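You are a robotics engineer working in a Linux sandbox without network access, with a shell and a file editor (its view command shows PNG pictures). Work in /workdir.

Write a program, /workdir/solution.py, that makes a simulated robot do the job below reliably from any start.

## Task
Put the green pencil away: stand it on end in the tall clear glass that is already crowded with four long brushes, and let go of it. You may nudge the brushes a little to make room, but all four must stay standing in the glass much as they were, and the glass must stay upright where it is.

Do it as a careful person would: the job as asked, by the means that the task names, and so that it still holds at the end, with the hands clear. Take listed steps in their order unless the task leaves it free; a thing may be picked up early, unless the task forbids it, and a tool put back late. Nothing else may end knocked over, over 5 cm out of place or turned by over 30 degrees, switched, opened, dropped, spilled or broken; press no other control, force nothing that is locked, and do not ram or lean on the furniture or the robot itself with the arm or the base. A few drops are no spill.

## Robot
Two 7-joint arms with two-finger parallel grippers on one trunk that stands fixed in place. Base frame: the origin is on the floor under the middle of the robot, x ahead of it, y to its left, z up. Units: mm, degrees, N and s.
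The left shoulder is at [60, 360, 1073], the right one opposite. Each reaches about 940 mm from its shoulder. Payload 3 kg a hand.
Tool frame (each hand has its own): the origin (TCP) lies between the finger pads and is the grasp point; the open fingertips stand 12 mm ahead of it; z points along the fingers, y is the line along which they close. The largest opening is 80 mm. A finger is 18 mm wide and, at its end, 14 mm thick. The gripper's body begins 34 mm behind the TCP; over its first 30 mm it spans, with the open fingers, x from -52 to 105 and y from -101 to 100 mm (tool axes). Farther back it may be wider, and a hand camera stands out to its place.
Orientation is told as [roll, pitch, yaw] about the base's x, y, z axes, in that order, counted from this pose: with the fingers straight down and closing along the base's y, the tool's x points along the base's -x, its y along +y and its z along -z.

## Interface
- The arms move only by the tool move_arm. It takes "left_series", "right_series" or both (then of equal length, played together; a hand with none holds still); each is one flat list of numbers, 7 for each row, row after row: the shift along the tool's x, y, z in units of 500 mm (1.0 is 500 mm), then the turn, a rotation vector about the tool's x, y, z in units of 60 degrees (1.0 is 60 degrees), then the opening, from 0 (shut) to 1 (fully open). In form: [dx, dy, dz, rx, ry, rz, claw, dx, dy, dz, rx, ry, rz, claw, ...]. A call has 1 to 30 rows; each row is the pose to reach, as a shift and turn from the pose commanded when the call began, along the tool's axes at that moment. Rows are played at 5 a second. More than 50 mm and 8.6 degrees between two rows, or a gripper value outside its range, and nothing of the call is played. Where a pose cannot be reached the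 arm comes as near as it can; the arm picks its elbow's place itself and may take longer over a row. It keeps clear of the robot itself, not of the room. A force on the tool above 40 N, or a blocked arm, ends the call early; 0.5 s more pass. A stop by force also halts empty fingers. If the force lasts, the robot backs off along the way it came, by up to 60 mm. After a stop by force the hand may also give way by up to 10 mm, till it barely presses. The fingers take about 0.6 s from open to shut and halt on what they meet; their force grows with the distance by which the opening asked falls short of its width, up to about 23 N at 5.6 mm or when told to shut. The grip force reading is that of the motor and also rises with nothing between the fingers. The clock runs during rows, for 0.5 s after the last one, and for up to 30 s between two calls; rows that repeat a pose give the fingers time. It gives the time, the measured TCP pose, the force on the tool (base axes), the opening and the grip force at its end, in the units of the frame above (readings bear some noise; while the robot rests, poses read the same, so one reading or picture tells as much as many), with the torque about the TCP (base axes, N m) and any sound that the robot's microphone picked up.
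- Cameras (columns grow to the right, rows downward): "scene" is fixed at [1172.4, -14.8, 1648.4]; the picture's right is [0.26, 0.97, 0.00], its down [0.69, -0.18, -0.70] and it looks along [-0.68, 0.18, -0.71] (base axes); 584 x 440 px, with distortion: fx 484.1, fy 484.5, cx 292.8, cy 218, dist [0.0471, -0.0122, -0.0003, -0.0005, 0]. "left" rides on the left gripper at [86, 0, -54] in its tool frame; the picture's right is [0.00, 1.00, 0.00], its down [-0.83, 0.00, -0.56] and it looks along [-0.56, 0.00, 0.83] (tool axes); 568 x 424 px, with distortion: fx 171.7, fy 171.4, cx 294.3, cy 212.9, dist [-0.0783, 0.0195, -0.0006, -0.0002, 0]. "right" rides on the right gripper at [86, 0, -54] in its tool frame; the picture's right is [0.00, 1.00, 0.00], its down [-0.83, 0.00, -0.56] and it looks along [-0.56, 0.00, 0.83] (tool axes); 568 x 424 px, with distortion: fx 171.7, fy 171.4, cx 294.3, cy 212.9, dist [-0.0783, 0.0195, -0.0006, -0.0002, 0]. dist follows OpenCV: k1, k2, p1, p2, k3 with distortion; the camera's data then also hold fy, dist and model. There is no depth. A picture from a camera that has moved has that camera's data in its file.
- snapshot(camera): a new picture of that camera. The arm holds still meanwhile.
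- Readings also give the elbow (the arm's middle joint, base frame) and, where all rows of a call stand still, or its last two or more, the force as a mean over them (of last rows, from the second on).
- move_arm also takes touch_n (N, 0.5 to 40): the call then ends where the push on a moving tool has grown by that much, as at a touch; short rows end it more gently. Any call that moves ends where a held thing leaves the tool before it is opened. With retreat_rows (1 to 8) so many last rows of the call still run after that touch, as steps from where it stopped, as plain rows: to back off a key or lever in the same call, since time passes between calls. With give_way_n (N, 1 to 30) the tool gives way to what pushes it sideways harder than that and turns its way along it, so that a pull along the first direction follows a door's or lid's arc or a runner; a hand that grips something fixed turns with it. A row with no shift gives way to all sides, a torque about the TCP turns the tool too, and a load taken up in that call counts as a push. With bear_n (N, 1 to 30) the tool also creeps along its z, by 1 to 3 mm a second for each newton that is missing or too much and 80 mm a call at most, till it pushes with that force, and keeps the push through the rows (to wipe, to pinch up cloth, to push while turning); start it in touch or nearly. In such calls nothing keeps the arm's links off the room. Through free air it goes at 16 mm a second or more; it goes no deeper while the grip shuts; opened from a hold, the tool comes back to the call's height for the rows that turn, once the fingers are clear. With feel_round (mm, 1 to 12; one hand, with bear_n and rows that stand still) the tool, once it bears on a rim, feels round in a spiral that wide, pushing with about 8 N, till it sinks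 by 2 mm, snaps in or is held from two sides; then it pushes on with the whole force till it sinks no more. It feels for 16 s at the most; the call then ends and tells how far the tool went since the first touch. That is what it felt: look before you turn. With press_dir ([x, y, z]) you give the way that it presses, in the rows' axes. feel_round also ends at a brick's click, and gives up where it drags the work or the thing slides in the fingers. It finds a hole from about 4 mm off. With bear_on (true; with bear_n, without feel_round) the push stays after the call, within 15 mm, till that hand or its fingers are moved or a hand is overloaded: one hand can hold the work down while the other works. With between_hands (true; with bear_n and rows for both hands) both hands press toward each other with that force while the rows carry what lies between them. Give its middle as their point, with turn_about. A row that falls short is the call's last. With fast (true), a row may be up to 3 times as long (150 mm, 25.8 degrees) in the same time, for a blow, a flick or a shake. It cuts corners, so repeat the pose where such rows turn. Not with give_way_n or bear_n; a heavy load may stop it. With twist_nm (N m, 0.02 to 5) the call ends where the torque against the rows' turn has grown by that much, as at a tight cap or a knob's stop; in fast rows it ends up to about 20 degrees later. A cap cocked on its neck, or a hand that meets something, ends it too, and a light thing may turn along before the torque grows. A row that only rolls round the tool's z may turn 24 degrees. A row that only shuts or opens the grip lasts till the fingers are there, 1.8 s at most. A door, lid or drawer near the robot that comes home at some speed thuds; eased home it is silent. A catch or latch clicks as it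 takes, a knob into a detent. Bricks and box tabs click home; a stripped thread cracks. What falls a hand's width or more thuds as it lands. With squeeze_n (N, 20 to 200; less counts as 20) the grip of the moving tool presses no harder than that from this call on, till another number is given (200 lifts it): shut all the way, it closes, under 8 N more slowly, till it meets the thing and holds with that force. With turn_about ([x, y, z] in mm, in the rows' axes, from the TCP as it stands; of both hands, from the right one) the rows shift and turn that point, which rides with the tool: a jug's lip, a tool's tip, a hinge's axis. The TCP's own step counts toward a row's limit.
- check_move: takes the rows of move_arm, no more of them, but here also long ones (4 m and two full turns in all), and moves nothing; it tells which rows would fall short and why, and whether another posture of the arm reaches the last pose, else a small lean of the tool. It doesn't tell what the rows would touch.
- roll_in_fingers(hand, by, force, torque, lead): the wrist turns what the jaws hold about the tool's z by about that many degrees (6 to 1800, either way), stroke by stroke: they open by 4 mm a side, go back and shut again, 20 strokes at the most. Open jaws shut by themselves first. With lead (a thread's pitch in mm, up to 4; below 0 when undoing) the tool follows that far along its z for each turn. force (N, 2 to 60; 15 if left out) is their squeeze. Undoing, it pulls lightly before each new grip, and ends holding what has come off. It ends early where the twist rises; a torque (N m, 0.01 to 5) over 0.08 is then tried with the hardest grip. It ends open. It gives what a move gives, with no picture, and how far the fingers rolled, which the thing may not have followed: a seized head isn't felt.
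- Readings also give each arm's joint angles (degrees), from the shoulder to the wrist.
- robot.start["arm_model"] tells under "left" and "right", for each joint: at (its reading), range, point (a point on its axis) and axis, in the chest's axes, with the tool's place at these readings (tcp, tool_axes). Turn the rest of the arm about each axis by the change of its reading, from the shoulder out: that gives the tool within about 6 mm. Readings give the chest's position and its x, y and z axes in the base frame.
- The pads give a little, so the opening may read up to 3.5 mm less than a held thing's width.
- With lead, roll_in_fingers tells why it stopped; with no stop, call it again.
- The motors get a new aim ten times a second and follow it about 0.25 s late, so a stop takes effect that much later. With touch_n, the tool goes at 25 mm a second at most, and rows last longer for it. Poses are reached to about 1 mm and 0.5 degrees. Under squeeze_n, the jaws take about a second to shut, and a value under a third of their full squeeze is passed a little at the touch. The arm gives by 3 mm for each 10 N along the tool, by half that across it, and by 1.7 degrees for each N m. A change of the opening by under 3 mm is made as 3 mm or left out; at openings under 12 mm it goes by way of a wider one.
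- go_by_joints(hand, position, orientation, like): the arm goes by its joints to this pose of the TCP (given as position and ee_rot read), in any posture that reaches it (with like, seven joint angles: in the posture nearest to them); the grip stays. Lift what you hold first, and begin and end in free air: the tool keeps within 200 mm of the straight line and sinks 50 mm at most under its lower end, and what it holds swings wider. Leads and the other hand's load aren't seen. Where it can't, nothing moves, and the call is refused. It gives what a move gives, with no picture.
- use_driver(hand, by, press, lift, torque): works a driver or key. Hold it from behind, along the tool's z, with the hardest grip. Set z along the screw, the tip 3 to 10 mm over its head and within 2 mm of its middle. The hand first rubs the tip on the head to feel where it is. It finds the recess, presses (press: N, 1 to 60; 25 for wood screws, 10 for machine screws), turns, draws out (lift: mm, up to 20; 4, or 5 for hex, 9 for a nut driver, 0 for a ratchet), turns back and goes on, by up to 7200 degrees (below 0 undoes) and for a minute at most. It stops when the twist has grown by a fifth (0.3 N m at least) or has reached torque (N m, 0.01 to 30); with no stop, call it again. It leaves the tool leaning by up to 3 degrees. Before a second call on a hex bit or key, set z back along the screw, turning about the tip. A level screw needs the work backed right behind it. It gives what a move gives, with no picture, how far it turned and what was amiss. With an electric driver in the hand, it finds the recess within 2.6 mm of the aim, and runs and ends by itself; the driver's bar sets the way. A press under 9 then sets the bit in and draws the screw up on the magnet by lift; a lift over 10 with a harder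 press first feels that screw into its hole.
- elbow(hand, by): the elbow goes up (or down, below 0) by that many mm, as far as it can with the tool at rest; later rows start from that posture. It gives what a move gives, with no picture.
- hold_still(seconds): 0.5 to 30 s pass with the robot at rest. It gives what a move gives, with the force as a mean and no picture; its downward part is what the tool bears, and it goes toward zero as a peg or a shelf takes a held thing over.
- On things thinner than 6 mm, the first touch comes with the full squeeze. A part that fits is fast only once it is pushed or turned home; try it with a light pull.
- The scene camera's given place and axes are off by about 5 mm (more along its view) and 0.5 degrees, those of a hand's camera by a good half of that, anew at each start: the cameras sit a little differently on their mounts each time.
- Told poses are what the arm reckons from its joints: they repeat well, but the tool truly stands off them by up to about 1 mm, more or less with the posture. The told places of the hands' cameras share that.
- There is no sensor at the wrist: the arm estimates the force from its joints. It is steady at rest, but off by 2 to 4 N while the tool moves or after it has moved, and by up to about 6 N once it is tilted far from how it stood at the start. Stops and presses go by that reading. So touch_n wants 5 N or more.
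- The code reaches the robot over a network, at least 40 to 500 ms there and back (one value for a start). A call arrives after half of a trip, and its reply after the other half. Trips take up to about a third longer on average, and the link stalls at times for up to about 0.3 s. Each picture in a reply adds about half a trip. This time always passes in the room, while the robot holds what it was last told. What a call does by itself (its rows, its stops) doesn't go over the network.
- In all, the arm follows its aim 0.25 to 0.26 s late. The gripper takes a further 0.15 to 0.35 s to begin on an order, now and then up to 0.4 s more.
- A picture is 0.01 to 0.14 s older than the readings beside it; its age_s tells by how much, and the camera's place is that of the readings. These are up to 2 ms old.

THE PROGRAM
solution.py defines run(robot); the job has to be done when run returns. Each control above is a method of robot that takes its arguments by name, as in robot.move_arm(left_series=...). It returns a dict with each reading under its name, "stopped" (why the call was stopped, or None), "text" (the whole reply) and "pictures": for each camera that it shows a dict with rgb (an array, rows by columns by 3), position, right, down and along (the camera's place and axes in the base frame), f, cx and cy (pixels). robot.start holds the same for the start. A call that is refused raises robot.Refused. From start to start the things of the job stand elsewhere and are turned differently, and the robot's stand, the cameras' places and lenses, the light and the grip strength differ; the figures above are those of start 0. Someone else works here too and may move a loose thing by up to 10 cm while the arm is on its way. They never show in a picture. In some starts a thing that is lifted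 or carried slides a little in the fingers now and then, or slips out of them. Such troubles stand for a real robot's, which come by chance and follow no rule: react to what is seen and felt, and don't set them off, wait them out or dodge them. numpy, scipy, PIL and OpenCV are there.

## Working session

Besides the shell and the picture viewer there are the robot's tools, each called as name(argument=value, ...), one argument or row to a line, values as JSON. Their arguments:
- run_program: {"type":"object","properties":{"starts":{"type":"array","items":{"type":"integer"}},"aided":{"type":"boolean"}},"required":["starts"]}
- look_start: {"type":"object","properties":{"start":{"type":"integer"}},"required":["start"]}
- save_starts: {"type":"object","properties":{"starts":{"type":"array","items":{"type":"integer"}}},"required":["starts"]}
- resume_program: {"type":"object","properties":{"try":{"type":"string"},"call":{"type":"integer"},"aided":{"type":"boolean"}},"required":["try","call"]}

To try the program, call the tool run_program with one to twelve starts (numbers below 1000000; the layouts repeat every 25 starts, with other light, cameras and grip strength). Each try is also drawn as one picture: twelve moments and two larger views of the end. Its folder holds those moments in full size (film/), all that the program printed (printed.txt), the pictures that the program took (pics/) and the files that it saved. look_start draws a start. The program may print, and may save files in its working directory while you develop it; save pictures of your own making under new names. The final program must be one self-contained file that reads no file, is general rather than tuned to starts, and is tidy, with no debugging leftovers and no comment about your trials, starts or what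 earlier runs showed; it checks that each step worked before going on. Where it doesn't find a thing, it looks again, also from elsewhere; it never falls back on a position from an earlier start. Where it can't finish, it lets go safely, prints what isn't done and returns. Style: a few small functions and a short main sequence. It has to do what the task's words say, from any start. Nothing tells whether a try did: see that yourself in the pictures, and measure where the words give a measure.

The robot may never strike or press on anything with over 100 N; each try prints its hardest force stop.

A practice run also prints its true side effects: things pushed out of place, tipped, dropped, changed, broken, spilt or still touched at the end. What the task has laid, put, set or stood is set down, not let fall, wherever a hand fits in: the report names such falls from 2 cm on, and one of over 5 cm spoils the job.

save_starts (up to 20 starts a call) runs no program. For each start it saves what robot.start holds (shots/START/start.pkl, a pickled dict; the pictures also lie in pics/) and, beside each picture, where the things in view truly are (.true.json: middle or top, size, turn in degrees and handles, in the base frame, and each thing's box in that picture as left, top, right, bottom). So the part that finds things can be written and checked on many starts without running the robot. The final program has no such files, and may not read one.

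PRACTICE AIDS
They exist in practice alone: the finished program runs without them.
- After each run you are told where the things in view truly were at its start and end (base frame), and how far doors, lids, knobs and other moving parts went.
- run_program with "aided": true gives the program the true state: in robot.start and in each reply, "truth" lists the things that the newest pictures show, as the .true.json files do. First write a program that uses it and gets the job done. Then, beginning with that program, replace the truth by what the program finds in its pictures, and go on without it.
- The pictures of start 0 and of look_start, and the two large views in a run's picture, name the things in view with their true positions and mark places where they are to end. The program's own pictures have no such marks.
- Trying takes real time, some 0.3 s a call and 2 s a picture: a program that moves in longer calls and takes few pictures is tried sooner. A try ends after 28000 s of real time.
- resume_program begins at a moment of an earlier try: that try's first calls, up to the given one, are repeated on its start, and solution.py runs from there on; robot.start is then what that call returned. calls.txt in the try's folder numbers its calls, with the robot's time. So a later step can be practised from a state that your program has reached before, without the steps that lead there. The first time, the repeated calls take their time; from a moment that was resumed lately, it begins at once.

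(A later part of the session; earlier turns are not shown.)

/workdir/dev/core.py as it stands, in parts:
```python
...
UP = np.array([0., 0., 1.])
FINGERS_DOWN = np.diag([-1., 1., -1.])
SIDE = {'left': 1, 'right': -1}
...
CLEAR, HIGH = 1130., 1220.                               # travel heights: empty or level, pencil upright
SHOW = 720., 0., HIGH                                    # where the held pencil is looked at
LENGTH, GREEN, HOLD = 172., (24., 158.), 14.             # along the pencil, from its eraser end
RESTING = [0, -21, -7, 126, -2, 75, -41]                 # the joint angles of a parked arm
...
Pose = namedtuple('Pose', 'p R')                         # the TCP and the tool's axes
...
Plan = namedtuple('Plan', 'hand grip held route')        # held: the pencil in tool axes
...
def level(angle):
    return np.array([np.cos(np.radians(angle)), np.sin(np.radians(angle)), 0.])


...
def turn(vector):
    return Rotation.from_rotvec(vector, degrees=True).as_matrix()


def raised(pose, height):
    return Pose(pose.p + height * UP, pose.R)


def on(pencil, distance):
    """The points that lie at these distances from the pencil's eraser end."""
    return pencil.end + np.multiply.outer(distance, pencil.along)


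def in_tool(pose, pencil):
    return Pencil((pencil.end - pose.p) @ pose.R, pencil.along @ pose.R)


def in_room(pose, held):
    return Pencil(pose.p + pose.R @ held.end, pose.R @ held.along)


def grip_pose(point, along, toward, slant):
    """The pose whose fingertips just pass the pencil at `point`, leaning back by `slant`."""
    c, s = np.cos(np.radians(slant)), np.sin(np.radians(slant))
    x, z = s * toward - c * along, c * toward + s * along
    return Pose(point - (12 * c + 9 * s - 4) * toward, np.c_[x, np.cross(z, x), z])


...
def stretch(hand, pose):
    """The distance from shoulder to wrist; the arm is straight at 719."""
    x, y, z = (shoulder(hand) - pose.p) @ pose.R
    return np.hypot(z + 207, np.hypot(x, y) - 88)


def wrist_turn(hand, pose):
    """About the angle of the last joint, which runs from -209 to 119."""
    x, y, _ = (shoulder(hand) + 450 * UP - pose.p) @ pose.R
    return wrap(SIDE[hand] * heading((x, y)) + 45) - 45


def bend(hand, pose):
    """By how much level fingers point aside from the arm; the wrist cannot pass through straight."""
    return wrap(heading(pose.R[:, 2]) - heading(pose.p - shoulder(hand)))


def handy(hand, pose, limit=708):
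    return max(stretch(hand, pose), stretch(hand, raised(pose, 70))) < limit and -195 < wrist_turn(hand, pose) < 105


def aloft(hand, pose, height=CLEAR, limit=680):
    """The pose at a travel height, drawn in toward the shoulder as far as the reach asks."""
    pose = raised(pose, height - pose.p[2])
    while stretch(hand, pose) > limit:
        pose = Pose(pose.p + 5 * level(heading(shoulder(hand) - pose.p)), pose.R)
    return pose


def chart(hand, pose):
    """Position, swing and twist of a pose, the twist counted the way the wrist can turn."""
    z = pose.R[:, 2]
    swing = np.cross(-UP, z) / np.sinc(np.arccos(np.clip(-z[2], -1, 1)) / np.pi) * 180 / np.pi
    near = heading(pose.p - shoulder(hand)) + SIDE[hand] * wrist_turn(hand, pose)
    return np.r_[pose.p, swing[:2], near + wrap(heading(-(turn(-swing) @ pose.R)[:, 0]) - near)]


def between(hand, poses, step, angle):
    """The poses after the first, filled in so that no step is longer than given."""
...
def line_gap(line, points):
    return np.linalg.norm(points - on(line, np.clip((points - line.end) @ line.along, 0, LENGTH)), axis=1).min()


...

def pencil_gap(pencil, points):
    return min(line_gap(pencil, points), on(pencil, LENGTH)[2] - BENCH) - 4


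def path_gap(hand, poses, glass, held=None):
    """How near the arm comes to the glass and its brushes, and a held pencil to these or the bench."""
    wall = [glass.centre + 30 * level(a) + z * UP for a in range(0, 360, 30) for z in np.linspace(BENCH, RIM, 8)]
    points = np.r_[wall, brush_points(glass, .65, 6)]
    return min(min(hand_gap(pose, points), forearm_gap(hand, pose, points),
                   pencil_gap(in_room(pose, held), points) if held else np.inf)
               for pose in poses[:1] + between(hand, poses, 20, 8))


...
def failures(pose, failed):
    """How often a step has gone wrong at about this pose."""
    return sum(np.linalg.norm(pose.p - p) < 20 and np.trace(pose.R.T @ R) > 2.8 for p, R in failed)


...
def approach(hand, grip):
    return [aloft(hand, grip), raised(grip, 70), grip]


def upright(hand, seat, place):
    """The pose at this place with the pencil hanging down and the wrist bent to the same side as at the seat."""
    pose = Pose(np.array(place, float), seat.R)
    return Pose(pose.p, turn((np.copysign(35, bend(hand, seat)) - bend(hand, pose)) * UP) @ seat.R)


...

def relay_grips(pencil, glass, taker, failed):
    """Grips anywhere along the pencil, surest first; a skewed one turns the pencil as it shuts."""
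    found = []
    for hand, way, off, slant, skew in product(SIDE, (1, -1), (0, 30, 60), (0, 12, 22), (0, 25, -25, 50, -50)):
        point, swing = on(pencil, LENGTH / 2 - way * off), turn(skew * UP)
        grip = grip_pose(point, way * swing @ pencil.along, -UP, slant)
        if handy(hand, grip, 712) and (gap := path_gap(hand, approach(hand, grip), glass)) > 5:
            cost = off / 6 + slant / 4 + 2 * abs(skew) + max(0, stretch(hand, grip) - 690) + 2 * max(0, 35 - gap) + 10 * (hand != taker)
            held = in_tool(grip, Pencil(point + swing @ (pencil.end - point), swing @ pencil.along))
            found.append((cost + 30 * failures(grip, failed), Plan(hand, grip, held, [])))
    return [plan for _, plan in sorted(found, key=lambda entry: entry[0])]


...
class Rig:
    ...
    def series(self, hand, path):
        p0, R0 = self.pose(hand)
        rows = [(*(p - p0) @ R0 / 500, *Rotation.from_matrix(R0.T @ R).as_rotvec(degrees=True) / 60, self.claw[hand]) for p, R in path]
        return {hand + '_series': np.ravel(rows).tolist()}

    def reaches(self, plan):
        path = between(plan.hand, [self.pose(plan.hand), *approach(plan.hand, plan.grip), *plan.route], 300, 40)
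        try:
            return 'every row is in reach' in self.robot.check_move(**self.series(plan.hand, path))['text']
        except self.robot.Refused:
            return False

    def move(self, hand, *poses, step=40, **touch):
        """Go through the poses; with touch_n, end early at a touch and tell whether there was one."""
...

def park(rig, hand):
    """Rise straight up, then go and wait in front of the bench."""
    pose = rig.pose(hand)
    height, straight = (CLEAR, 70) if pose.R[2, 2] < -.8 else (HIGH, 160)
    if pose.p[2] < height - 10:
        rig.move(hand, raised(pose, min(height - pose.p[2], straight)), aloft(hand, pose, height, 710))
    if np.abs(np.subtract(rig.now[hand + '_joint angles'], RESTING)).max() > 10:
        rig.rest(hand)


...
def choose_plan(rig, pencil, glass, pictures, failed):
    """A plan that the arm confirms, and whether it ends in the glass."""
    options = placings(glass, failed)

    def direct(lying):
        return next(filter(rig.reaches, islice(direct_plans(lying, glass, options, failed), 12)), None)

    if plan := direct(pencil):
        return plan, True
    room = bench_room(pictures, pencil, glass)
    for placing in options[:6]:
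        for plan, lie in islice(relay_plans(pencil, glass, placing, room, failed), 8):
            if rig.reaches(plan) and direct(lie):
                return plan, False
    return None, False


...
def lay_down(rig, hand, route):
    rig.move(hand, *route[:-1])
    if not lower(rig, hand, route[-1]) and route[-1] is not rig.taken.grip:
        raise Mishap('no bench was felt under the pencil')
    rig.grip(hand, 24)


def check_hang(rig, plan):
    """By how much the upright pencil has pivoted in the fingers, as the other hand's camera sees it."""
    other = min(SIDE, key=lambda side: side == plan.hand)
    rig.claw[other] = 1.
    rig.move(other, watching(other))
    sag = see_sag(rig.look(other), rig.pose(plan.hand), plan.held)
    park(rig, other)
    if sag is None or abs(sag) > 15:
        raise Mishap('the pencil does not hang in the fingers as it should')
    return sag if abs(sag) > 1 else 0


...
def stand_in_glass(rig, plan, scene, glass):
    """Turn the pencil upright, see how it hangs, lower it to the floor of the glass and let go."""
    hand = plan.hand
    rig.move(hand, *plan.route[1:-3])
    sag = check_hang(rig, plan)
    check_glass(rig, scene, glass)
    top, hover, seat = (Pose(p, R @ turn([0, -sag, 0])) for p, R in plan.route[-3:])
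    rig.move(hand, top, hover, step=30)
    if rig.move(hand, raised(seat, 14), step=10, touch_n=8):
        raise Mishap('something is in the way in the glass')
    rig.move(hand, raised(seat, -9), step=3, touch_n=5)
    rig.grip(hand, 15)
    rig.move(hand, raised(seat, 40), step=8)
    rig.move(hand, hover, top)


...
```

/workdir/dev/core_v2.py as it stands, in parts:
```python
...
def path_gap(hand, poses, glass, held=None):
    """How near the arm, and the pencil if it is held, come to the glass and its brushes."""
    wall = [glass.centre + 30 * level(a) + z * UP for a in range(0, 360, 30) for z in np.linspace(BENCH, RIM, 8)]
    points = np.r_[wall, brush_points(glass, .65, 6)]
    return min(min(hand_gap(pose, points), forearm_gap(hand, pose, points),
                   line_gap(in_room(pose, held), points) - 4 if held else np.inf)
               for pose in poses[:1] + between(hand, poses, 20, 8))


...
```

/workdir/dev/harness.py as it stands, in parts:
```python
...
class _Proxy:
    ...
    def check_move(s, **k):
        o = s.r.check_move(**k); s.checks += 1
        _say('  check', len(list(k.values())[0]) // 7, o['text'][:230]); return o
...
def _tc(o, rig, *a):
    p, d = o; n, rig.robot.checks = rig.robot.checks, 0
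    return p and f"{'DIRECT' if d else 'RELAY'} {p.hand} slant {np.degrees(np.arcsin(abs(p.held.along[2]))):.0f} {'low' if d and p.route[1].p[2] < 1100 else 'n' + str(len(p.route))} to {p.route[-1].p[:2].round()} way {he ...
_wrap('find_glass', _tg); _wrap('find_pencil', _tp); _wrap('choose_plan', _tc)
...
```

View /workdir/dev/out.png

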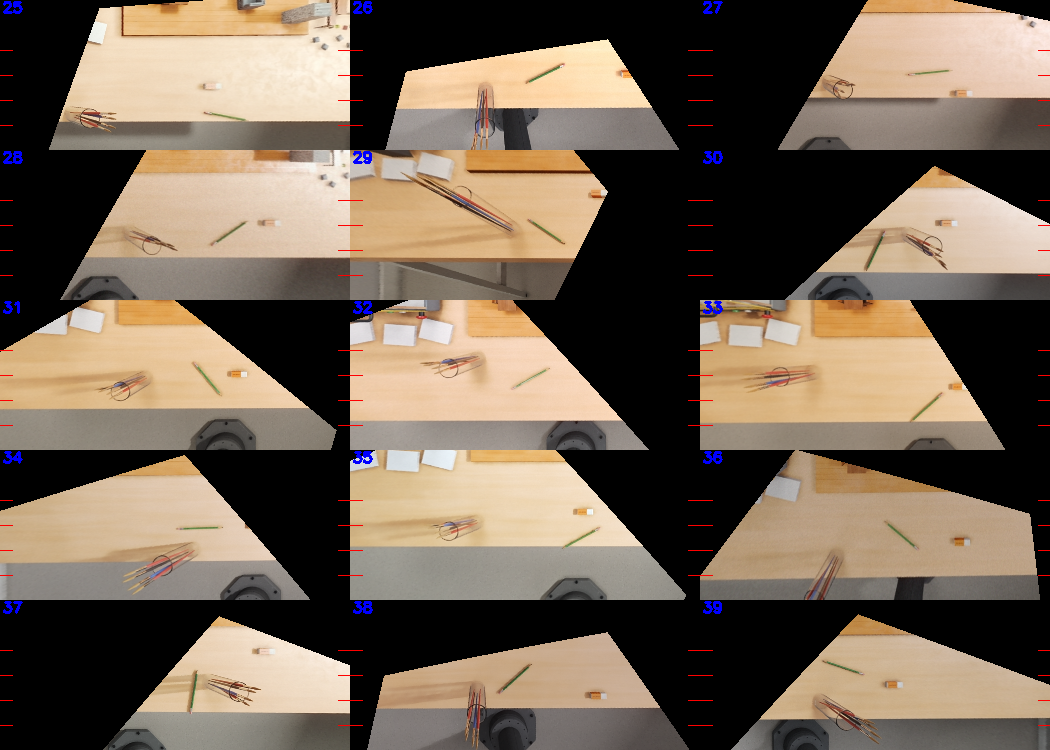

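```bash
cd /workdir && cp dev/core.py dev/core_v3.py && grep -h "^see_sag" runs/*/trace.txt | awk '{printf "%s/%s ", substr($2,1,5), $(NF-1)}'; echo; grep -h "Trying again" runs/*/printed.txt | cut -c1-90 | sort | uniq -c
python - <<'E'
import re
s=open('dev/core.py').read()
def sub(a,b,count=1):
    global s
    assert s.count(a)>=1,a
    s=s.replace(a,b,count)
sub("SHOW = 720., 0., HIGH                                    # where the held pencil is looked at\n","")
a=s.index("def pencil_gap"); b=s.index("def path_gap")
s=s[:a]+s[b:]
sub('"""How near the arm comes to the glass and its brushes, and a held pencil to these or the bench."""','"""How near the arm and a held pencil come to the glass and its brushes."""')
sub("pencil_gap(in_room(pose, held), points) if held","line_gap(in_room(pose, held), points) - 4 if held")
a=s.index("def upright"); b=s.index("def relay_grips")
s=s[:a]+'''def showing(hand, seat):
    """Where the held pencil is looked at: well over the bench and leaning away from its edge, in case it falls."""
    yaw = -SIDE[hand] * (71 if SIDE[hand] * bend(hand, seat) < 0 else 6)
    return Pose(np.array([800., 0, HIGH]), turn(yaw * UP) @ turn([0, -55, 0]) @ turn(180 * UP) @ FINGERS_DOWN)


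def watching(hand):
    """The pose from which this hand's camera looks level at the pencil that is shown."""
    return Pose(np.array([615., 205 * SIDE[hand], 1210]), turn(-55 * SIDE[hand] * UP) @ turn([0, -48, 0]) @ FINGERS_DOWN)


def direct_plans(pencil, glass, options, failed):
    """Ways to take the pencil by its eraser end and stand it in the glass."""
    for hand, slant, seat in options:
        grip = grip_pose(on(pencil, HOLD), pencil.along, -UP, slant)
        if handy(hand, grip) and not failures(grip, failed) and path_gap(hand, approach(hand, grip), glass) > 20:
            held, finish = in_tool(grip, pencil), [showing(hand, seat), aloft(hand, seat, HIGH, 710), raised(seat, 165)]
            for detour, margin in (([], 25), ([aloft(hand, grip, CLEAR, 700)], 5)):
                rise = [raised(grip, 70), *detour]
                if path_gap(hand, rise + finish[:1], glass, held) > margin and path_gap(hand, finish, glass, held) > -3:
                    yield Plan(hand, grip, held, rise + finish + [seat])


'''+s[b:]
sub('''    def reaches(self, plan):
        path = between(plan.hand, [self.pose(plan.hand), *approach(plan.hand, plan.grip), *plan.route], 300, 40)
        try:
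            return 'every row is in reach' in self.robot.check_move(**self.series(plan.hand, path))['text']
        except self.robot.Refused:
            return False
''','''    def reaches(self, hand, *poses):
        path = between(hand, [self.pose(hand), *poses], 300, 40)
        try:
            return 'every row is in reach' in self.robot.check_move(**self.series(hand, path))['text']
        except self.robot.Refused:
            return False
''')
sub('''def park(rig, hand):
    """Rise straight up, then go and wait in front of the bench."""
    pose = rig.pose(hand)
    height, straight = (CLEAR, 70) if pose.R[2, 2] < -.8 else (HIGH, 160)
    if pose.p[2] < height - 10:
        rig.move(hand, raised(pose, min(height - pose.p[2], straight)), aloft(hand, pose, height, 710))
''','''def rise(rig, hand):
    """Go straight up to the travel height."""
    pose = rig.pose(hand)
    height, straight = (CLEAR, 70) if pose.R[2, 2] < -.8 else (HIGH, 160)
    if pose.p[2] < height - 10:
        rig.move(hand, raised(pose, min(height - pose.p[2], straight)), aloft(hand, pose, height, 710))


def park(rig, hand):
    """Rise, then go and wait in front of the bench."""
    rise(rig, hand)
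''')
s=s.replace("rise = [raised(grip, 70), *detour]","start = [raised(grip, 70), *detour]").replace("path_gap(hand, rise + finish[:1]","path_gap(hand, start + finish[:1]").replace("held, rise + finish + [seat]","held, start + finish + [seat]")
sub('''    def direct(lying):
        return next(filter(rig.reaches, islice(''','''    def feasible(plan):
        return rig.reaches(plan.hand, *approach(plan.hand, plan.grip), *plan.route)

    def direct(lying):
        return next(filter(feasible, islice(''')
sub("if rig.reaches(plan) and direct(lie)","if feasible(plan) and direct(lie)")
sub('''        park(rig, hand)
        lay_down(rig, hand, [aloft(hand, grip, CLEAR + 40), *approach(hand, grip)])
''','''        back = [aloft(hand, grip, CLEAR + 40, 700), raised(grip, 70), grip]
        rise(rig, hand)
        if not rig.reaches(hand, *back):
            park(rig, hand)
        lay_down(rig, hand, back)
''')
sub('"""By how much the upright pencil has pivoted','"""By how much the pencil has pivoted')
sub('"""Turn the pencil upright, see how it hangs, lower it to the floor of the glass and let go."""','"""See how the pencil hangs, turn it upright over the glass, lower it to the floor and let go."""')
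open('dev/core.py','w').write(s)
h=open('dev/harness.py').read()
h=h.replace("{'low' if d and p.route[1].p[2] < 1100 else 'n' + str(len(p.route))}","n{len(p.route)}")
open('dev/harness.py','w').write(h)
E
python - <<'E'
import sys; sys.path.insert(0,'/workdir/dev')
from core import *
np.set_printoptions(suppress=True, precision=2)
for hand,way in (('left',-60),('left',48),('right',0),('right',90)):
    seat=grip_pose(np.array([760,200.,972]),-UP,level(way),0); p=showing(hand,seat)
    print(hand,way,round(stretch(hand,p)),round(wrist_turn(hand,p)),round(bend(hand,p)),chart(hand,p),chart(hand,seat),-p.R[:,0])
print(stretch('left',watching('left')))
E
cat dev/core.py dev/harness.py > solution.py
```

```text
-2.25/0.6 -3.0/-0.1 0.75/2.9 -2.25/-0.5 2.25/4.9 0.75/0.4 -0.73/-0.1 -0.29/-0.1 3.363/2.9 0.175/-0.1 -0.40/-0.1 -0.79/0.2 0.105/1.0 -0.09/0.6 0.324/0.7 -0.15/0.7 -0.17/0.6 15.45/18.3 0.366/0.4 6.257/6.5 5.342/5.5 None/5.9 None/4.1 None/0.8 None/0.4 None/3.8 None/0.7 None/11.1 None/3.0 0.505/0.9 -0.25/0.0 0.029/-0.0 7.296/7.4 4.432/4.2 -0.15/-0.2 1.399/0.6 1.799/0.2 11.69/5.1 None/5.0 9.099/5.0 5.499/0.1 5.499/0.2 None/0.6 8.399/-0.1 None/1.1 12.09/0.1 11.09/-0.1 6.899/2.0 7.299/2.1 3.499/2.3 4.199/0.2 None/8.1 4.799/-0.1 9.899/-0.1 10.69/0.0 11.49/0.2 5.299/-0.4 None/-0.0 2.799/-0.0 None/0.6 5.499/-0.1 None/0.2 4.799/-0.3 12.69/1.0 14.99/0.5 8.899/0.5 3.199/0.8 5.199/0.5 None/3.4 -12.0/0.3 None/3.7 6.399/0.5 None/2.4 8.299/0.4 10.59/4.5 None/3.8 None/4.0 4.899/0.3 4.999/-0.5 3.999/-0.1 0.999/-0.9 0.616/0.2 3.336/4.4 0.717/0.6 2.704/2.6 0.600/-0.5 0.269/1.4 3.417/3.2 0.783/0.1 7.437/7.4 0.020/-0.3 
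     18 Trying again: row 1 steps farther than a row can; nothing moved
     12 Trying again: the fingers did not shut on the pencil
     17 Trying again: the pencil does not hang in the fingers as it should
     41 Trying again: the pencil has slipped out of the fingers
left -60 676 98 -45 [ 800.      0.   1220.    -52.    -17.91  109.  ] [756.   206.93 972.   -77.94 -45.   120.  ] [-0.19  0.54 -0.82]
left 48 641 -125 20 [ 800.      0.   1220.     -5.75  -54.7  -186.  ] [ 754.65  194.05  972.     66.88  -60.22 -132.  ] [-0.57  0.06 -0.82]
right 0 641 -125 -20 [ 800.      0.   1220.      5.75  -54.7   186.  ] [752. 200. 972.   0. -90. 180.] [-0.57 -0.06 -0.82]
right 90 676 98 45 [ 800.      0.   1220.     52.    -17.91 -109.  ] [760. 192. 972.  90.  -0. -90.] [-0.19 -0.54 -0.82]
454.9717105385695
```

run_program(
  starts=[28,35,26,31,27,34,29,36],
  aided=true,
)

```text
start 28: the program ran to its end; ended at 511 s after 219 calls; force stops 0; side effects: none; picture: runs/015_start28/film.png
truly, at the start (base frame, mm): pencil middle [758.0, -169.0, 804.0], turned -56.0 degrees; tall glass middle [758.0, 225.0, 875.0], turned -80.0 degrees; art brush middle [768.0, 206.0, 926.0], turned -62.0 degrees; art brush middle [777.0, 214.0, 926.0], turned -30.0 degrees; art brush middle [779.0, 232.0, 926.0], turned 18.0 degrees; art brush middle [770.0, 241.0, 924.0], turned 14.0 degrees
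truly, at the end (base frame, mm): pencil middle [758.0, 207.0, 899.0], turned 123.0 degrees; tall glass middle [758.0, 225.0, 875.0], turned -80.0 degrees; art brush middle [768.0, 206.0, 926.0], turned -60.0 degrees; art brush middle [777.0, 214.0, 926.0], turned -30.0 degrees; art brush middle [779.0, 232.0, 926.0], turned 17.0 degrees; art brush middle [770.0, 241.0, 924.0], turned 14.0 degrees
truly, parts that move: engraver hood turns from 0 (shut) to 135 (open) degrees: -0 at the start, -0 to -0 on the way, -0 at the end; engraver emergency stop slides from 0 (shut) to 6 (open) mm: 0 at the start, 0 to 0 on the way, 0 at the end; engraver park button slides from 0 (shut) to 3 (open) mm: -0 at the start, -0 to -0 on the way, -0 at the end
find_glass [758.2 225.7] n4 err [0.2 0.7] [0.3s]
find_pencil [ 757.4 -167.5] -55 err -1.6 0.3 0.6 [2.1s]
choose_plan DIRECT left slant 10 n5 to [741. 221.] way -53 checks 1 [0.4s]
Trying again: the pencil has slipped out of the fingers
find_glass [758.2 225.8] n4 err [0.2 0.8] [0.3s]
find_pencil [ 775.3 -150.4] -41 err -1.6 0.8 -0.2 [2.0s]
choose_plan DIRECT left slant 10 n5 to [741. 221.] way -53 checks 1 [0.4s]
Trying again: the pencil has slipped out of the fingers
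find_glass [758.2 225.8] n4 err [0.2 0.8] [0.3s]
find_pencil [ 878.6 -138.2] 119 err 0.8 -0.1 0.3 [2.0s]
choose_plan RELAY right slant 22 n3 to [ 750. -110.] way 90 checks 4 [0.8s]
Trying again: the pencil has slipped out of the fingers
find_glass [758.2 225.8] n4 err [0.2 0.8] [0.3s]
find_pencil [ 895.9 -120. ] 145 err 0.6 -0.7 0.5 [7.6s]
choose_plan RELAY right slant 22 n3 to [ 750. -110.] way 90 checks 4 [0.8s]
find_glass [758.2 226. ] n4 err [0.2 1. ] [0.3s]
find_pencil [751.7 -49.8] -90 err -1.2 -0.3 0.2 [1.9s]
choose_plan DIRECT left slant 10 n5 to [741. 222.] way -53 checks 1 [0.4s]
Trying again: the pencil has slipped out of the fingers
find_glass [758.3 225.8] n4 err [0.3 0.8] [0.3s]
find_pencil [ 786.  -196.2] -96 err -0.8 -0.1 0.5 [1.9s]
choose_plan RELAY right slant 0 n3 to [750. -50.] way 0 checks 3 [0.9s]
find_glass [758.3 225.8] n4 err [0.3 0.8] [0.2s]
find_pencil [750.6 -49. ] -90 err -2.0 0.6 -0.0 [1.8s]
choose_plan DIRECT left slant 20 n6 to [740. 222.] way -53 checks 1 [0.5s]
see_sag 1.5467828584264065 inhand [-1.1  0.8  2.2] sag 1.1 [0.1s]
find_glass [758.2 225.8] n4 err [0.2 0.8] [0.3s]
Done: the pencil stands in the glass, and the brushes are as they were.

start 35: the program ran to its end; ended at 172 s after 73 calls; force stops 0; side effects: none; picture: runs/015_start35/film.png
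truly, at the start (base frame, mm): pencil middle [745.0, -168.0, 804.0], turned 118.0 degrees; tall glass middle [808.0, 255.0, 875.0], turned -105.0 degrees; art brush middle [809.0, 234.0, 926.0], turned -87.0 degrees; art brush middle [820.0, 237.0, 926.0], turned -56.0 degrees; art brush middle [830.0, 252.0, 926.0], turned -8.0 degrees; art brush middle [826.0, 264.0, 924.0], turned -11.0 degrees
truly, at the end (base frame, mm): pencil middle [790.0, 247.0, 900.0], turned 26.0 degrees; tall glass middle [808.0, 255.0, 875.0], turned -105.0 degrees; art brush middle [809.0, 234.0, 926.0], turned -87.0 degrees; art brush middle [820.0, 237.0, 926.0], turned -56.0 degrees; art brush middle [830.0, 252.0, 926.0], turned -8.0 degrees; art brush middle [826.0, 264.0, 924.0], turned -11.0 degrees
truly, parts that move: engraver emergency stop slides from 0 (shut) to 6 (open) mm: 0 at the start, 0 to 0 on the way, 0 at the end; engraver park button slides from 0 (shut) to 3 (open) mm: -0 at the start, -0 to -0 on the way, -0 at the end
find_glass [806.2 254.5] n4 err [-1.8 -0.5] [0.3s]
find_pencil [ 743.9 -168.2] 118 err 0.3 1.0 0.1 [2.0s]
choose_plan RELAY right slant 0 n3 to [775. -50.] way 0 checks 2 [1.0s]
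find_glass [806.5 254.3] n4 err [-1.5 -0.7] [0.3s]
find_pencil [775.8 -50.7] -75 err 0.4 -1.4 -0.0 [2.0s]
choose_plan DIRECT left slant 20 n5 to [789. 260.] way -83 checks 1 [0.5s]
see_sag 0.6854073392030962 inhand [ 0.9 -0.7  0.2] sag 0.4 [0.1s]
find_glass [806.3 254.5] n4 err [-1.7 -0.5] [0.3s]
Done: the pencil stands in the glass, and the brushes are as they were.

start 26: the program ran to its end; ended at 339 s after 141 calls; force stops 0; side effects: none; picture: runs/015_start26/film.png
truly, at the start (base frame, mm): pencil middle [801.0, -37.0, 804.0], turned 116.0 degrees; tall glass middle [737.0, 202.0, 875.0], turned -31.0 degrees; art brush middle [757.0, 197.0, 926.0], turned -13.0 degrees; art brush middle [758.0, 209.0, 926.0], turned 18.0 degrees; art brush middle [746.0, 222.0, 926.0], turned 66.0 degrees; art brush middle [733.0, 221.0, 924.0], turned 63.0 degrees
truly, at the end (base frame, mm): pencil middle [731.0, 183.0, 900.0], turned 65.0 degrees; tall glass middle [737.0, 202.0, 875.0], turned -31.0 degrees; art brush middle [757.0, 197.0, 926.0], turned -13.0 degrees; art brush middle [758.0, 209.0, 926.0], turned 18.0 degrees; art brush middle [746.0, 222.0, 926.0], turned 66.0 degrees; art brush middle [733.0, 221.0, 924.0], turned 63.0 degrees
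truly, parts that move: engraver emergency stop slides from 0 (shut) to 6 (open) mm: 0 at the start, 0 to 0 on the way, 0 at the end; engraver hood turns from 0 (shut) to 135 (open) degrees: -0 at the start, -0 to -0 on the way, -0 at the end; engraver park button slides from 0 (shut) to 3 (open) mm: -0 at the start, -0 to -0 on the way, -0 at the end; engraver start button slides from 0 (shut) to 3 (open) mm: -0 at the start, -0 to -0 on the way, -0 at the end
find_glass [737.2 200.8] n4 err [ 0.2 -1.2] [0.3s]
find_pencil [800.2 -37.2] 116 err 0.2 0.8 -0.1 [2.1s]
choose_plan RELAY left slant 22 n7 to [790. 426.] way -120 checks 3 [1.4s]
find_glass [737.2 200.8] n4 err [ 0.2 -1.2] [0.3s]
find_pencil [775.2 401.8] 60 err 0.5 -1.2 -0.4 [2.1s]
choose_plan DIRECT left slant 0 n6 to [731. 178.] way 42 checks 1 [0.7s]
Trying again: the pencil has slipped out of the fingers
find_glass [737. 201.] n4 err [ 0. -1.] [0.3s]
find_pencil [892.8 -13.2] 175 err 2.1 1.4 -0.1 [5.7s]
choose_plan RELAY left slant 22 n7 to [766. 508.] way -105 checks 4 [1.2s]
find_glass [736.8 200.7] n4 err [-0.2 -1.3] [0.3s]
find_pencil [747.3 447.9] 75 err -1.2 0.4 -0.4 [2.0s]
choose_plan DIRECT left slant 0 n6 to [726. 179.] way 42 checks 1 [0.5s]
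see_sag 0.15153612750374013 inhand [-0.6 -0.1  1. ] sag 0.7 [0.1s]
find_glass [737.  201.2] n4 err [ 0.  -0.8] [0.2s]
Done: the pencil stands in the glass, and the brushes are as they were.

start 31: the program ran to its end; ended at 218 s after 94 calls; force stops 0; side effects: none; picture: runs/015_start31/film.png
truly, at the start (base frame, mm): pencil middle [780.0, -80.0, 804.0], turned -141.0 degrees; tall glass middle [784.0, 171.0, 875.0], turned -89.0 degrees; art brush middle [791.0, 151.0, 926.0], turned -71.0 degrees; art brush middle [801.0, 157.0, 926.0], turned -40.0 degrees; art brush middle [806.0, 174.0, 926.0], turned 8.0 degrees; art brush middle [798.0, 185.0, 924.0], turned 5.0 degrees
truly, at the end (base frame, mm): pencil middle [769.0, 159.0, 900.0], turned 59.0 degrees; tall glass middle [784.0, 171.0, 875.0], turned -89.0 degrees; art brush middle [791.0, 151.0, 926.0], turned -71.0 degrees; art brush middle [801.0, 157.0, 926.0], turned -40.0 degrees; art brush middle [806.0, 174.0, 926.0], turned 8.0 degrees; art brush middle [798.0, 185.0, 924.0], turned 5.0 degrees
truly, parts that move: engraver emergency stop slides from 0 (shut) to 6 (open) mm: 0 at the start, 0 to 0 on the way, 0 at the end
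find_glass [781.3 170.5] n4 err [-2.7 -0.5] [0.3s]
find_pencil [780.1 -79.5] -141 err -0.4 -0.3 0.3 [2.0s]
choose_plan RELAY right slant 0 n3 to [725. -50.] way 0 checks 2 [1.0s]
find_glass [781.2 170.5] n4 err [-2.8 -0.5] [0.3s]
find_pencil [724.1 -49.7] -90 err -0.3 -0.9 -0.2 [2.0s]
choose_plan DIRECT left slant 0 n6 to [762. 169.] way -60 checks 1 [0.5s]
Trying again: the pencil has slipped out of the fingers
find_glass [781.2 170.3] n4 err [-2.8 -0.7] [0.2s]
find_pencil [842.8 -13.8] 11 err 2.0 0.8 0.1 [2.1s]
choose_plan DIRECT left slant 20 n5 to [763. 172.] way -71 checks 1 [0.3s]
see_sag 0.5953119563985626 inhand [ 3.8 -0.4 -0.7] sag 1.0 [0.1s]
find_glass [781.2 170.5] n4 err [-2.8 -0.5] [0.3s]
Done: the pencil stands in the glass, and the brushes are as they were.

start 27: the program ran to its end; ended at 366 s after 152 calls; force stops 0; side effects: none; picture: runs/015_start27/film.png
truly, at the start (base frame, mm): pencil middle [811.0, -169.0, 804.0], turned -84.0 degrees; tall glass middle [770.0, 231.0, 875.0], turned -22.0 degrees; art brush middle [791.0, 229.0, 926.0], turned -3.0 degrees; art brush middle [789.0, 241.0, 926.0], turned 28.0 degrees; art brush middle [775.0, 252.0, 926.0], turned 76.0 degrees; art brush middle [763.0, 249.0, 924.0], turned 73.0 degrees; eraser middle [729.0, -300.0, 806.0], turned -90.0 degrees
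truly, at the end (base frame, mm): pencil middle [891.0, 91.0, 804.0], turned -162.0 degrees; tall glass middle [770.0, 231.0, 875.0], turned -22.0 degrees; art brush middle [791.0, 229.0, 926.0], turned -3.0 degrees; art brush middle [789.0, 241.0, 926.0], turned 28.0 degrees; art brush middle [775.0, 252.0, 926.0], turned 76.0 degrees; art brush middle [763.0, 249.0, 924.0], turned 73.0 degrees; eraser middle [729.0, -300.0, 806.0], turned -90.0 degrees
find_glass [770.2 231.2] n4 err [0.2 0.2] [0.3s]
find_pencil [ 811.3 -168.8] -85 err -0.1 0.4 -0.6 [2.0s]
choose_plan RELAY right slant 0 n3 to [775. -50.] way 0 checks 2 [0.9s]
Trying again: the fingers did not shut on the pencil
find_glass [770.  231.2] n4 err [0.  0.2] [0.3s]
find_pencil [ 795.1 -255.5] -85 err -2.5 -0.7 -0.4 [2.0s]
choose_plan RELAY right slant 0 n3 to [775. -50.] way 0 checks 2 [1.0s]
find_glass [770.2 231.2] n4 err [0.2 0.2] [0.3s]
find_pencil [776.3 -51.3] -75 err -0.6 0.5 -0.3 [2.0s]
choose_plan DIRECT left slant 20 n5 to [767. 208.] way 43 checks 1 [0.4s]
Trying again: the pencil has slipped out of the fingers
find_glass [770.2 231.2] n4 err [0.2 0.2] [0.2s]
find_pencil [775.5 -51.4] -107 err -0.7 0.2 -0.4 [2.0s]
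choose_plan RELAY right slant 12 n3 to [775. -50.] way 105 checks 4 [1.0s]
find_glass [770.2 231.2] n4 err [0.2 0.2] [0.3s]
find_pencil [775.5 -48.2] -75 err -2.3 2.2 -0.5 [2.0s]
choose_plan DIRECT left slant 20 n5 to [767. 208.] way 43 checks 1 [0.4s]
see_sag 1.9116177182497984 inhand [-0.4 -0.1  4.6] sag 3.0 [0.1s]
Trying again: the pencil has slipped out of the fingers
find_glass [770.2 231.2] n4 err [0.2 0.2] [0.2s]
find_pencil [894.   91.6] -162 err -3.0 0.4 0.4 [1.9s]
choose_plan None [1.6s]
Not done: no safe way was found to take the pencil to the glass.

start 34: the program ran to its end; ended at 174 s after 78 calls; force stops 0; side effects: none; picture: runs/015_start34/film.png
truly, at the start (base frame, mm): pencil middle [791.0, -58.0, 804.0], turned -89.0 degrees; tall glass middle [707.0, -29.0, 875.0], turned 51.0 degrees; art brush middle [715.0, -10.0, 926.0], turned 69.0 degrees; art brush middle [703.0, -8.0, 926.0], turned 100.0 degrees; art brush middle [688.0, -18.0, 926.0], turned 148.0 degrees; art brush middle [687.0, -30.0, 924.0], turned 145.0 degrees
truly, at the end (base frame, mm): pencil middle [723.0, -21.0, 900.0], turned -135.0 degrees; tall glass middle [707.0, -29.0, 875.0], turned 51.0 degrees; art brush middle [715.0, -10.0, 926.0], turned 69.0 degrees; art brush middle [703.0, -8.0, 926.0], turned 100.0 degrees; art brush middle [688.0, -18.0, 926.0], turned 148.0 degrees; art brush middle [687.0, -30.0, 924.0], turned 145.0 degrees
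find_glass [707.  -27.8] n4 err [0.  1.2] [0.3s]
find_pencil [791.1 -56.5] -89 err -1.5 0.1 0.1 [2.0s]
choose_plan RELAY right slant 22 n3 to [ 766. -458.] way 105 checks 2 [0.8s]
find_glass [706.8 -27.5] n4 err [-0.2  1.5] [0.3s]
find_pencil [ 751.1 -400.9] -75 err -0.8 1.4 0.2 [4.0s]
choose_plan DIRECT right slant 0 n5 to [724. -36.] way 90 checks 1 [0.4s]
see_sag -0.4748677048456735 inhand [-0.3  0.7  0.4] sag 0.3 [0.1s]
find_glass [707.  -27.7] n4 err [0.  1.3] [0.3s]
Done: the pencil stands in the glass, and the brushes are as they were.

start 29: the program ran to its end; ended at 257 s after 123 calls; force stops 0; side effects: none; picture: runs/015_start29/film.png
truly, at the start (base frame, mm): pencil middle [766.0, -39.0, 804.0], turned -124.0 degrees; tall glass middle [772.0, 92.0, 875.0], turned 114.0 degrees; art brush middle [758.0, 108.0, 926.0], turned 133.0 degrees; art brush middle [751.0, 98.0, 926.0], turned 164.0 degrees; art brush middle [753.0, 80.0, 926.0], turned -148.0 degrees; art brush middle [764.0, 74.0, 924.0], turned -151.0 degrees
truly, at the end (base frame, mm): pencil middle [784.0, 101.0, 899.0], turned -138.0 degrees; tall glass middle [772.0, 92.0, 875.0], turned 114.0 degrees; art brush middle [758.0, 108.0, 926.0], turned 133.0 degrees; art brush middle [751.0, 98.0, 926.0], turned 164.0 degrees; art brush middle [753.0, 80.0, 926.0], turned -148.0 degrees; art brush middle [764.0, 74.0, 924.0], turned -151.0 degrees
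truly, parts that move: engraver emergency stop slides from 0 (shut) to 6 (open) mm: 0 at the start, 0 to 0 on the way, 0 at the end
find_glass [770.8  92.7] n4 err [-1.2  0.7] [0.5s]
find_pencil [766.  -39.3] -124 err 0.3 0.2 -0.2 [4.1s]
choose_plan RELAY right slant 12 n3 to [ 750. -100.] way 105 checks 2 [1.0s]
find_glass [770.7  92.5] n4 err [-1.3  0.5] [0.5s]
find_pencil [749.6 -99. ] -75 err -0.1 -0.3 -0.3 [4.0s]
choose_plan DIRECT left slant 0 n6 to [793. 113.] way -95 checks 1 [0.5s]
see_sag 4.465854933326126 inhand [0.6 0.3 7. ] sag 5.5 [0.1s]
find_glass [770.7  92.8] n4 err [-1.3  0.8] [0.5s]
Done: the pencil stands in the glass, and the brushes are as they were.

start 36: the program ran to its end; ended at 150 s after 66 calls; force stops 0; side effects: none; picture: runs/015_start36/film.png
truly, at the start (base frame, mm): pencil middle [774.0, -62.0, 804.0], turned 50.0 degrees; tall glass middle [697.0, 195.0, 875.0], turned -106.0 degrees; art brush middle [698.0, 174.0, 926.0], turned -88.0 degrees; art brush middle [709.0, 177.0, 926.0], turned -56.0 degrees; art brush middle [719.0, 192.0, 926.0], turned -8.0 degrees; art brush middle [715.0, 204.0, 924.0], turned -11.0 degrees; eraser middle [750.0, -298.0, 806.0], turned -90.0 degrees
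truly, at the end (base frame, mm): pencil middle [678.0, 192.0, 900.0], turned 11.0 degrees; tall glass middle [697.0, 195.0, 875.0], turned -106.0 degrees; art brush middle [698.0, 174.0, 926.0], turned -88.0 degrees; art brush middle [709.0, 177.0, 926.0], turned -56.0 degrees; art brush middle [719.0, 192.0, 926.0], turned -8.0 degrees; art brush middle [715.0, 204.0, 924.0], turned -12.0 degrees
find_glass [696.2 195.3] n4 err [-0.8  0.3] [0.3s]
find_pencil [773.8 -62.3] 50 err -0.3 -0.1 -0.2 [2.1s]
choose_plan DIRECT right slant 0 n5 to [672. 193.] way -18 checks 1 [0.6s]
Trying again: the pencil has slipped out of the fingers
find_glass [696.2 195.2] n4 err [-0.8  0.2] [0.3s]
find_pencil [771.9 -64.6] 49 err 0.2 0.4 0.1 [2.1s]
choose_plan DIRECT right slant 0 n5 to [672. 193.] way -18 checks 1 [0.7s]
see_sag 0.04125479839609035 inhand [ 0.2 -0.5  0.6] sag 0.5 [0.1s]
find_glass [696.2 195.2] n4 err [-0.8  0.2] [0.3s]
Done: the pencil stands in the glass, and the brushes are as they were.
```

```bash
cd /workdir && cat > dev/slips.py <<'E'
import glob,re,sys,numpy as np
for f in sorted(sum((glob.glob(f'runs/{p}_*/trace.txt') for p in sys.argv[1:]),[])):
    L=open(f).read().splitlines()
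    for i,l in enumerate(L):
        if 'left the tool' in l:
            m=re.match(r'(\w+) (left|right) \[([^\]]*)\]',l)
            if not m: continue
            p=np.array(m[3].split(),float)
            plan=[x for x in L[:i] if x.startswith('choose_plan')][-1].split()
            nxt=[x for x in L[i:] if x.startswith('find_pencil')]
            q=re.match(r'find_pencil \[([^\]]*)\] (-?\d+)',nxt[0]) if nxt else None
            print(f.split('/')[1],m[1],m[2],'slant',plan[4],'way',plan[plan.index('way')+1],p.round().astype(int), 'end',(np.array(q[1].split(),float).round().astype(int).tolist(),q[2]) if q else (nxt[0][:30] if nxt else None))
E
python dev/slips.py 015
```

```text
015_start26 stand_in_glass left slant 0 way 42 [ 800   -1 1220] end ([893, -13], '175')
015_start27 stand_in_glass left slant 20 way 43 [ 775   12 1021] end ([776, -51], '-107')
015_start27 stand_in_glass left slant 20 way 43 [ 788   74 1220] end ([894, 92], '-162')
015_start28 stand_in_glass left slant 10 way -53 [729 -92 931] end ([775, -150], '-41')
015_start28 stand_in_glass left slant 10 way -53 [ 799    2 1220] end ([879, -138], '119')
015_start28 pick_up right slant 22 way 90 [849 -86 843] end ([896, -120], '145')
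015_start28 stand_in_glass left slant 10 way -53 [ 796    1 1197] end ([786, -196], '-96')
015_start31 stand_in_glass left slant 0 way -60 [ 763   12 1181] end ([843, -14], '11')
015_start36 pick_up right slant 0 way -18 [ 727 -117  870] end ([772, -65], '49')
```

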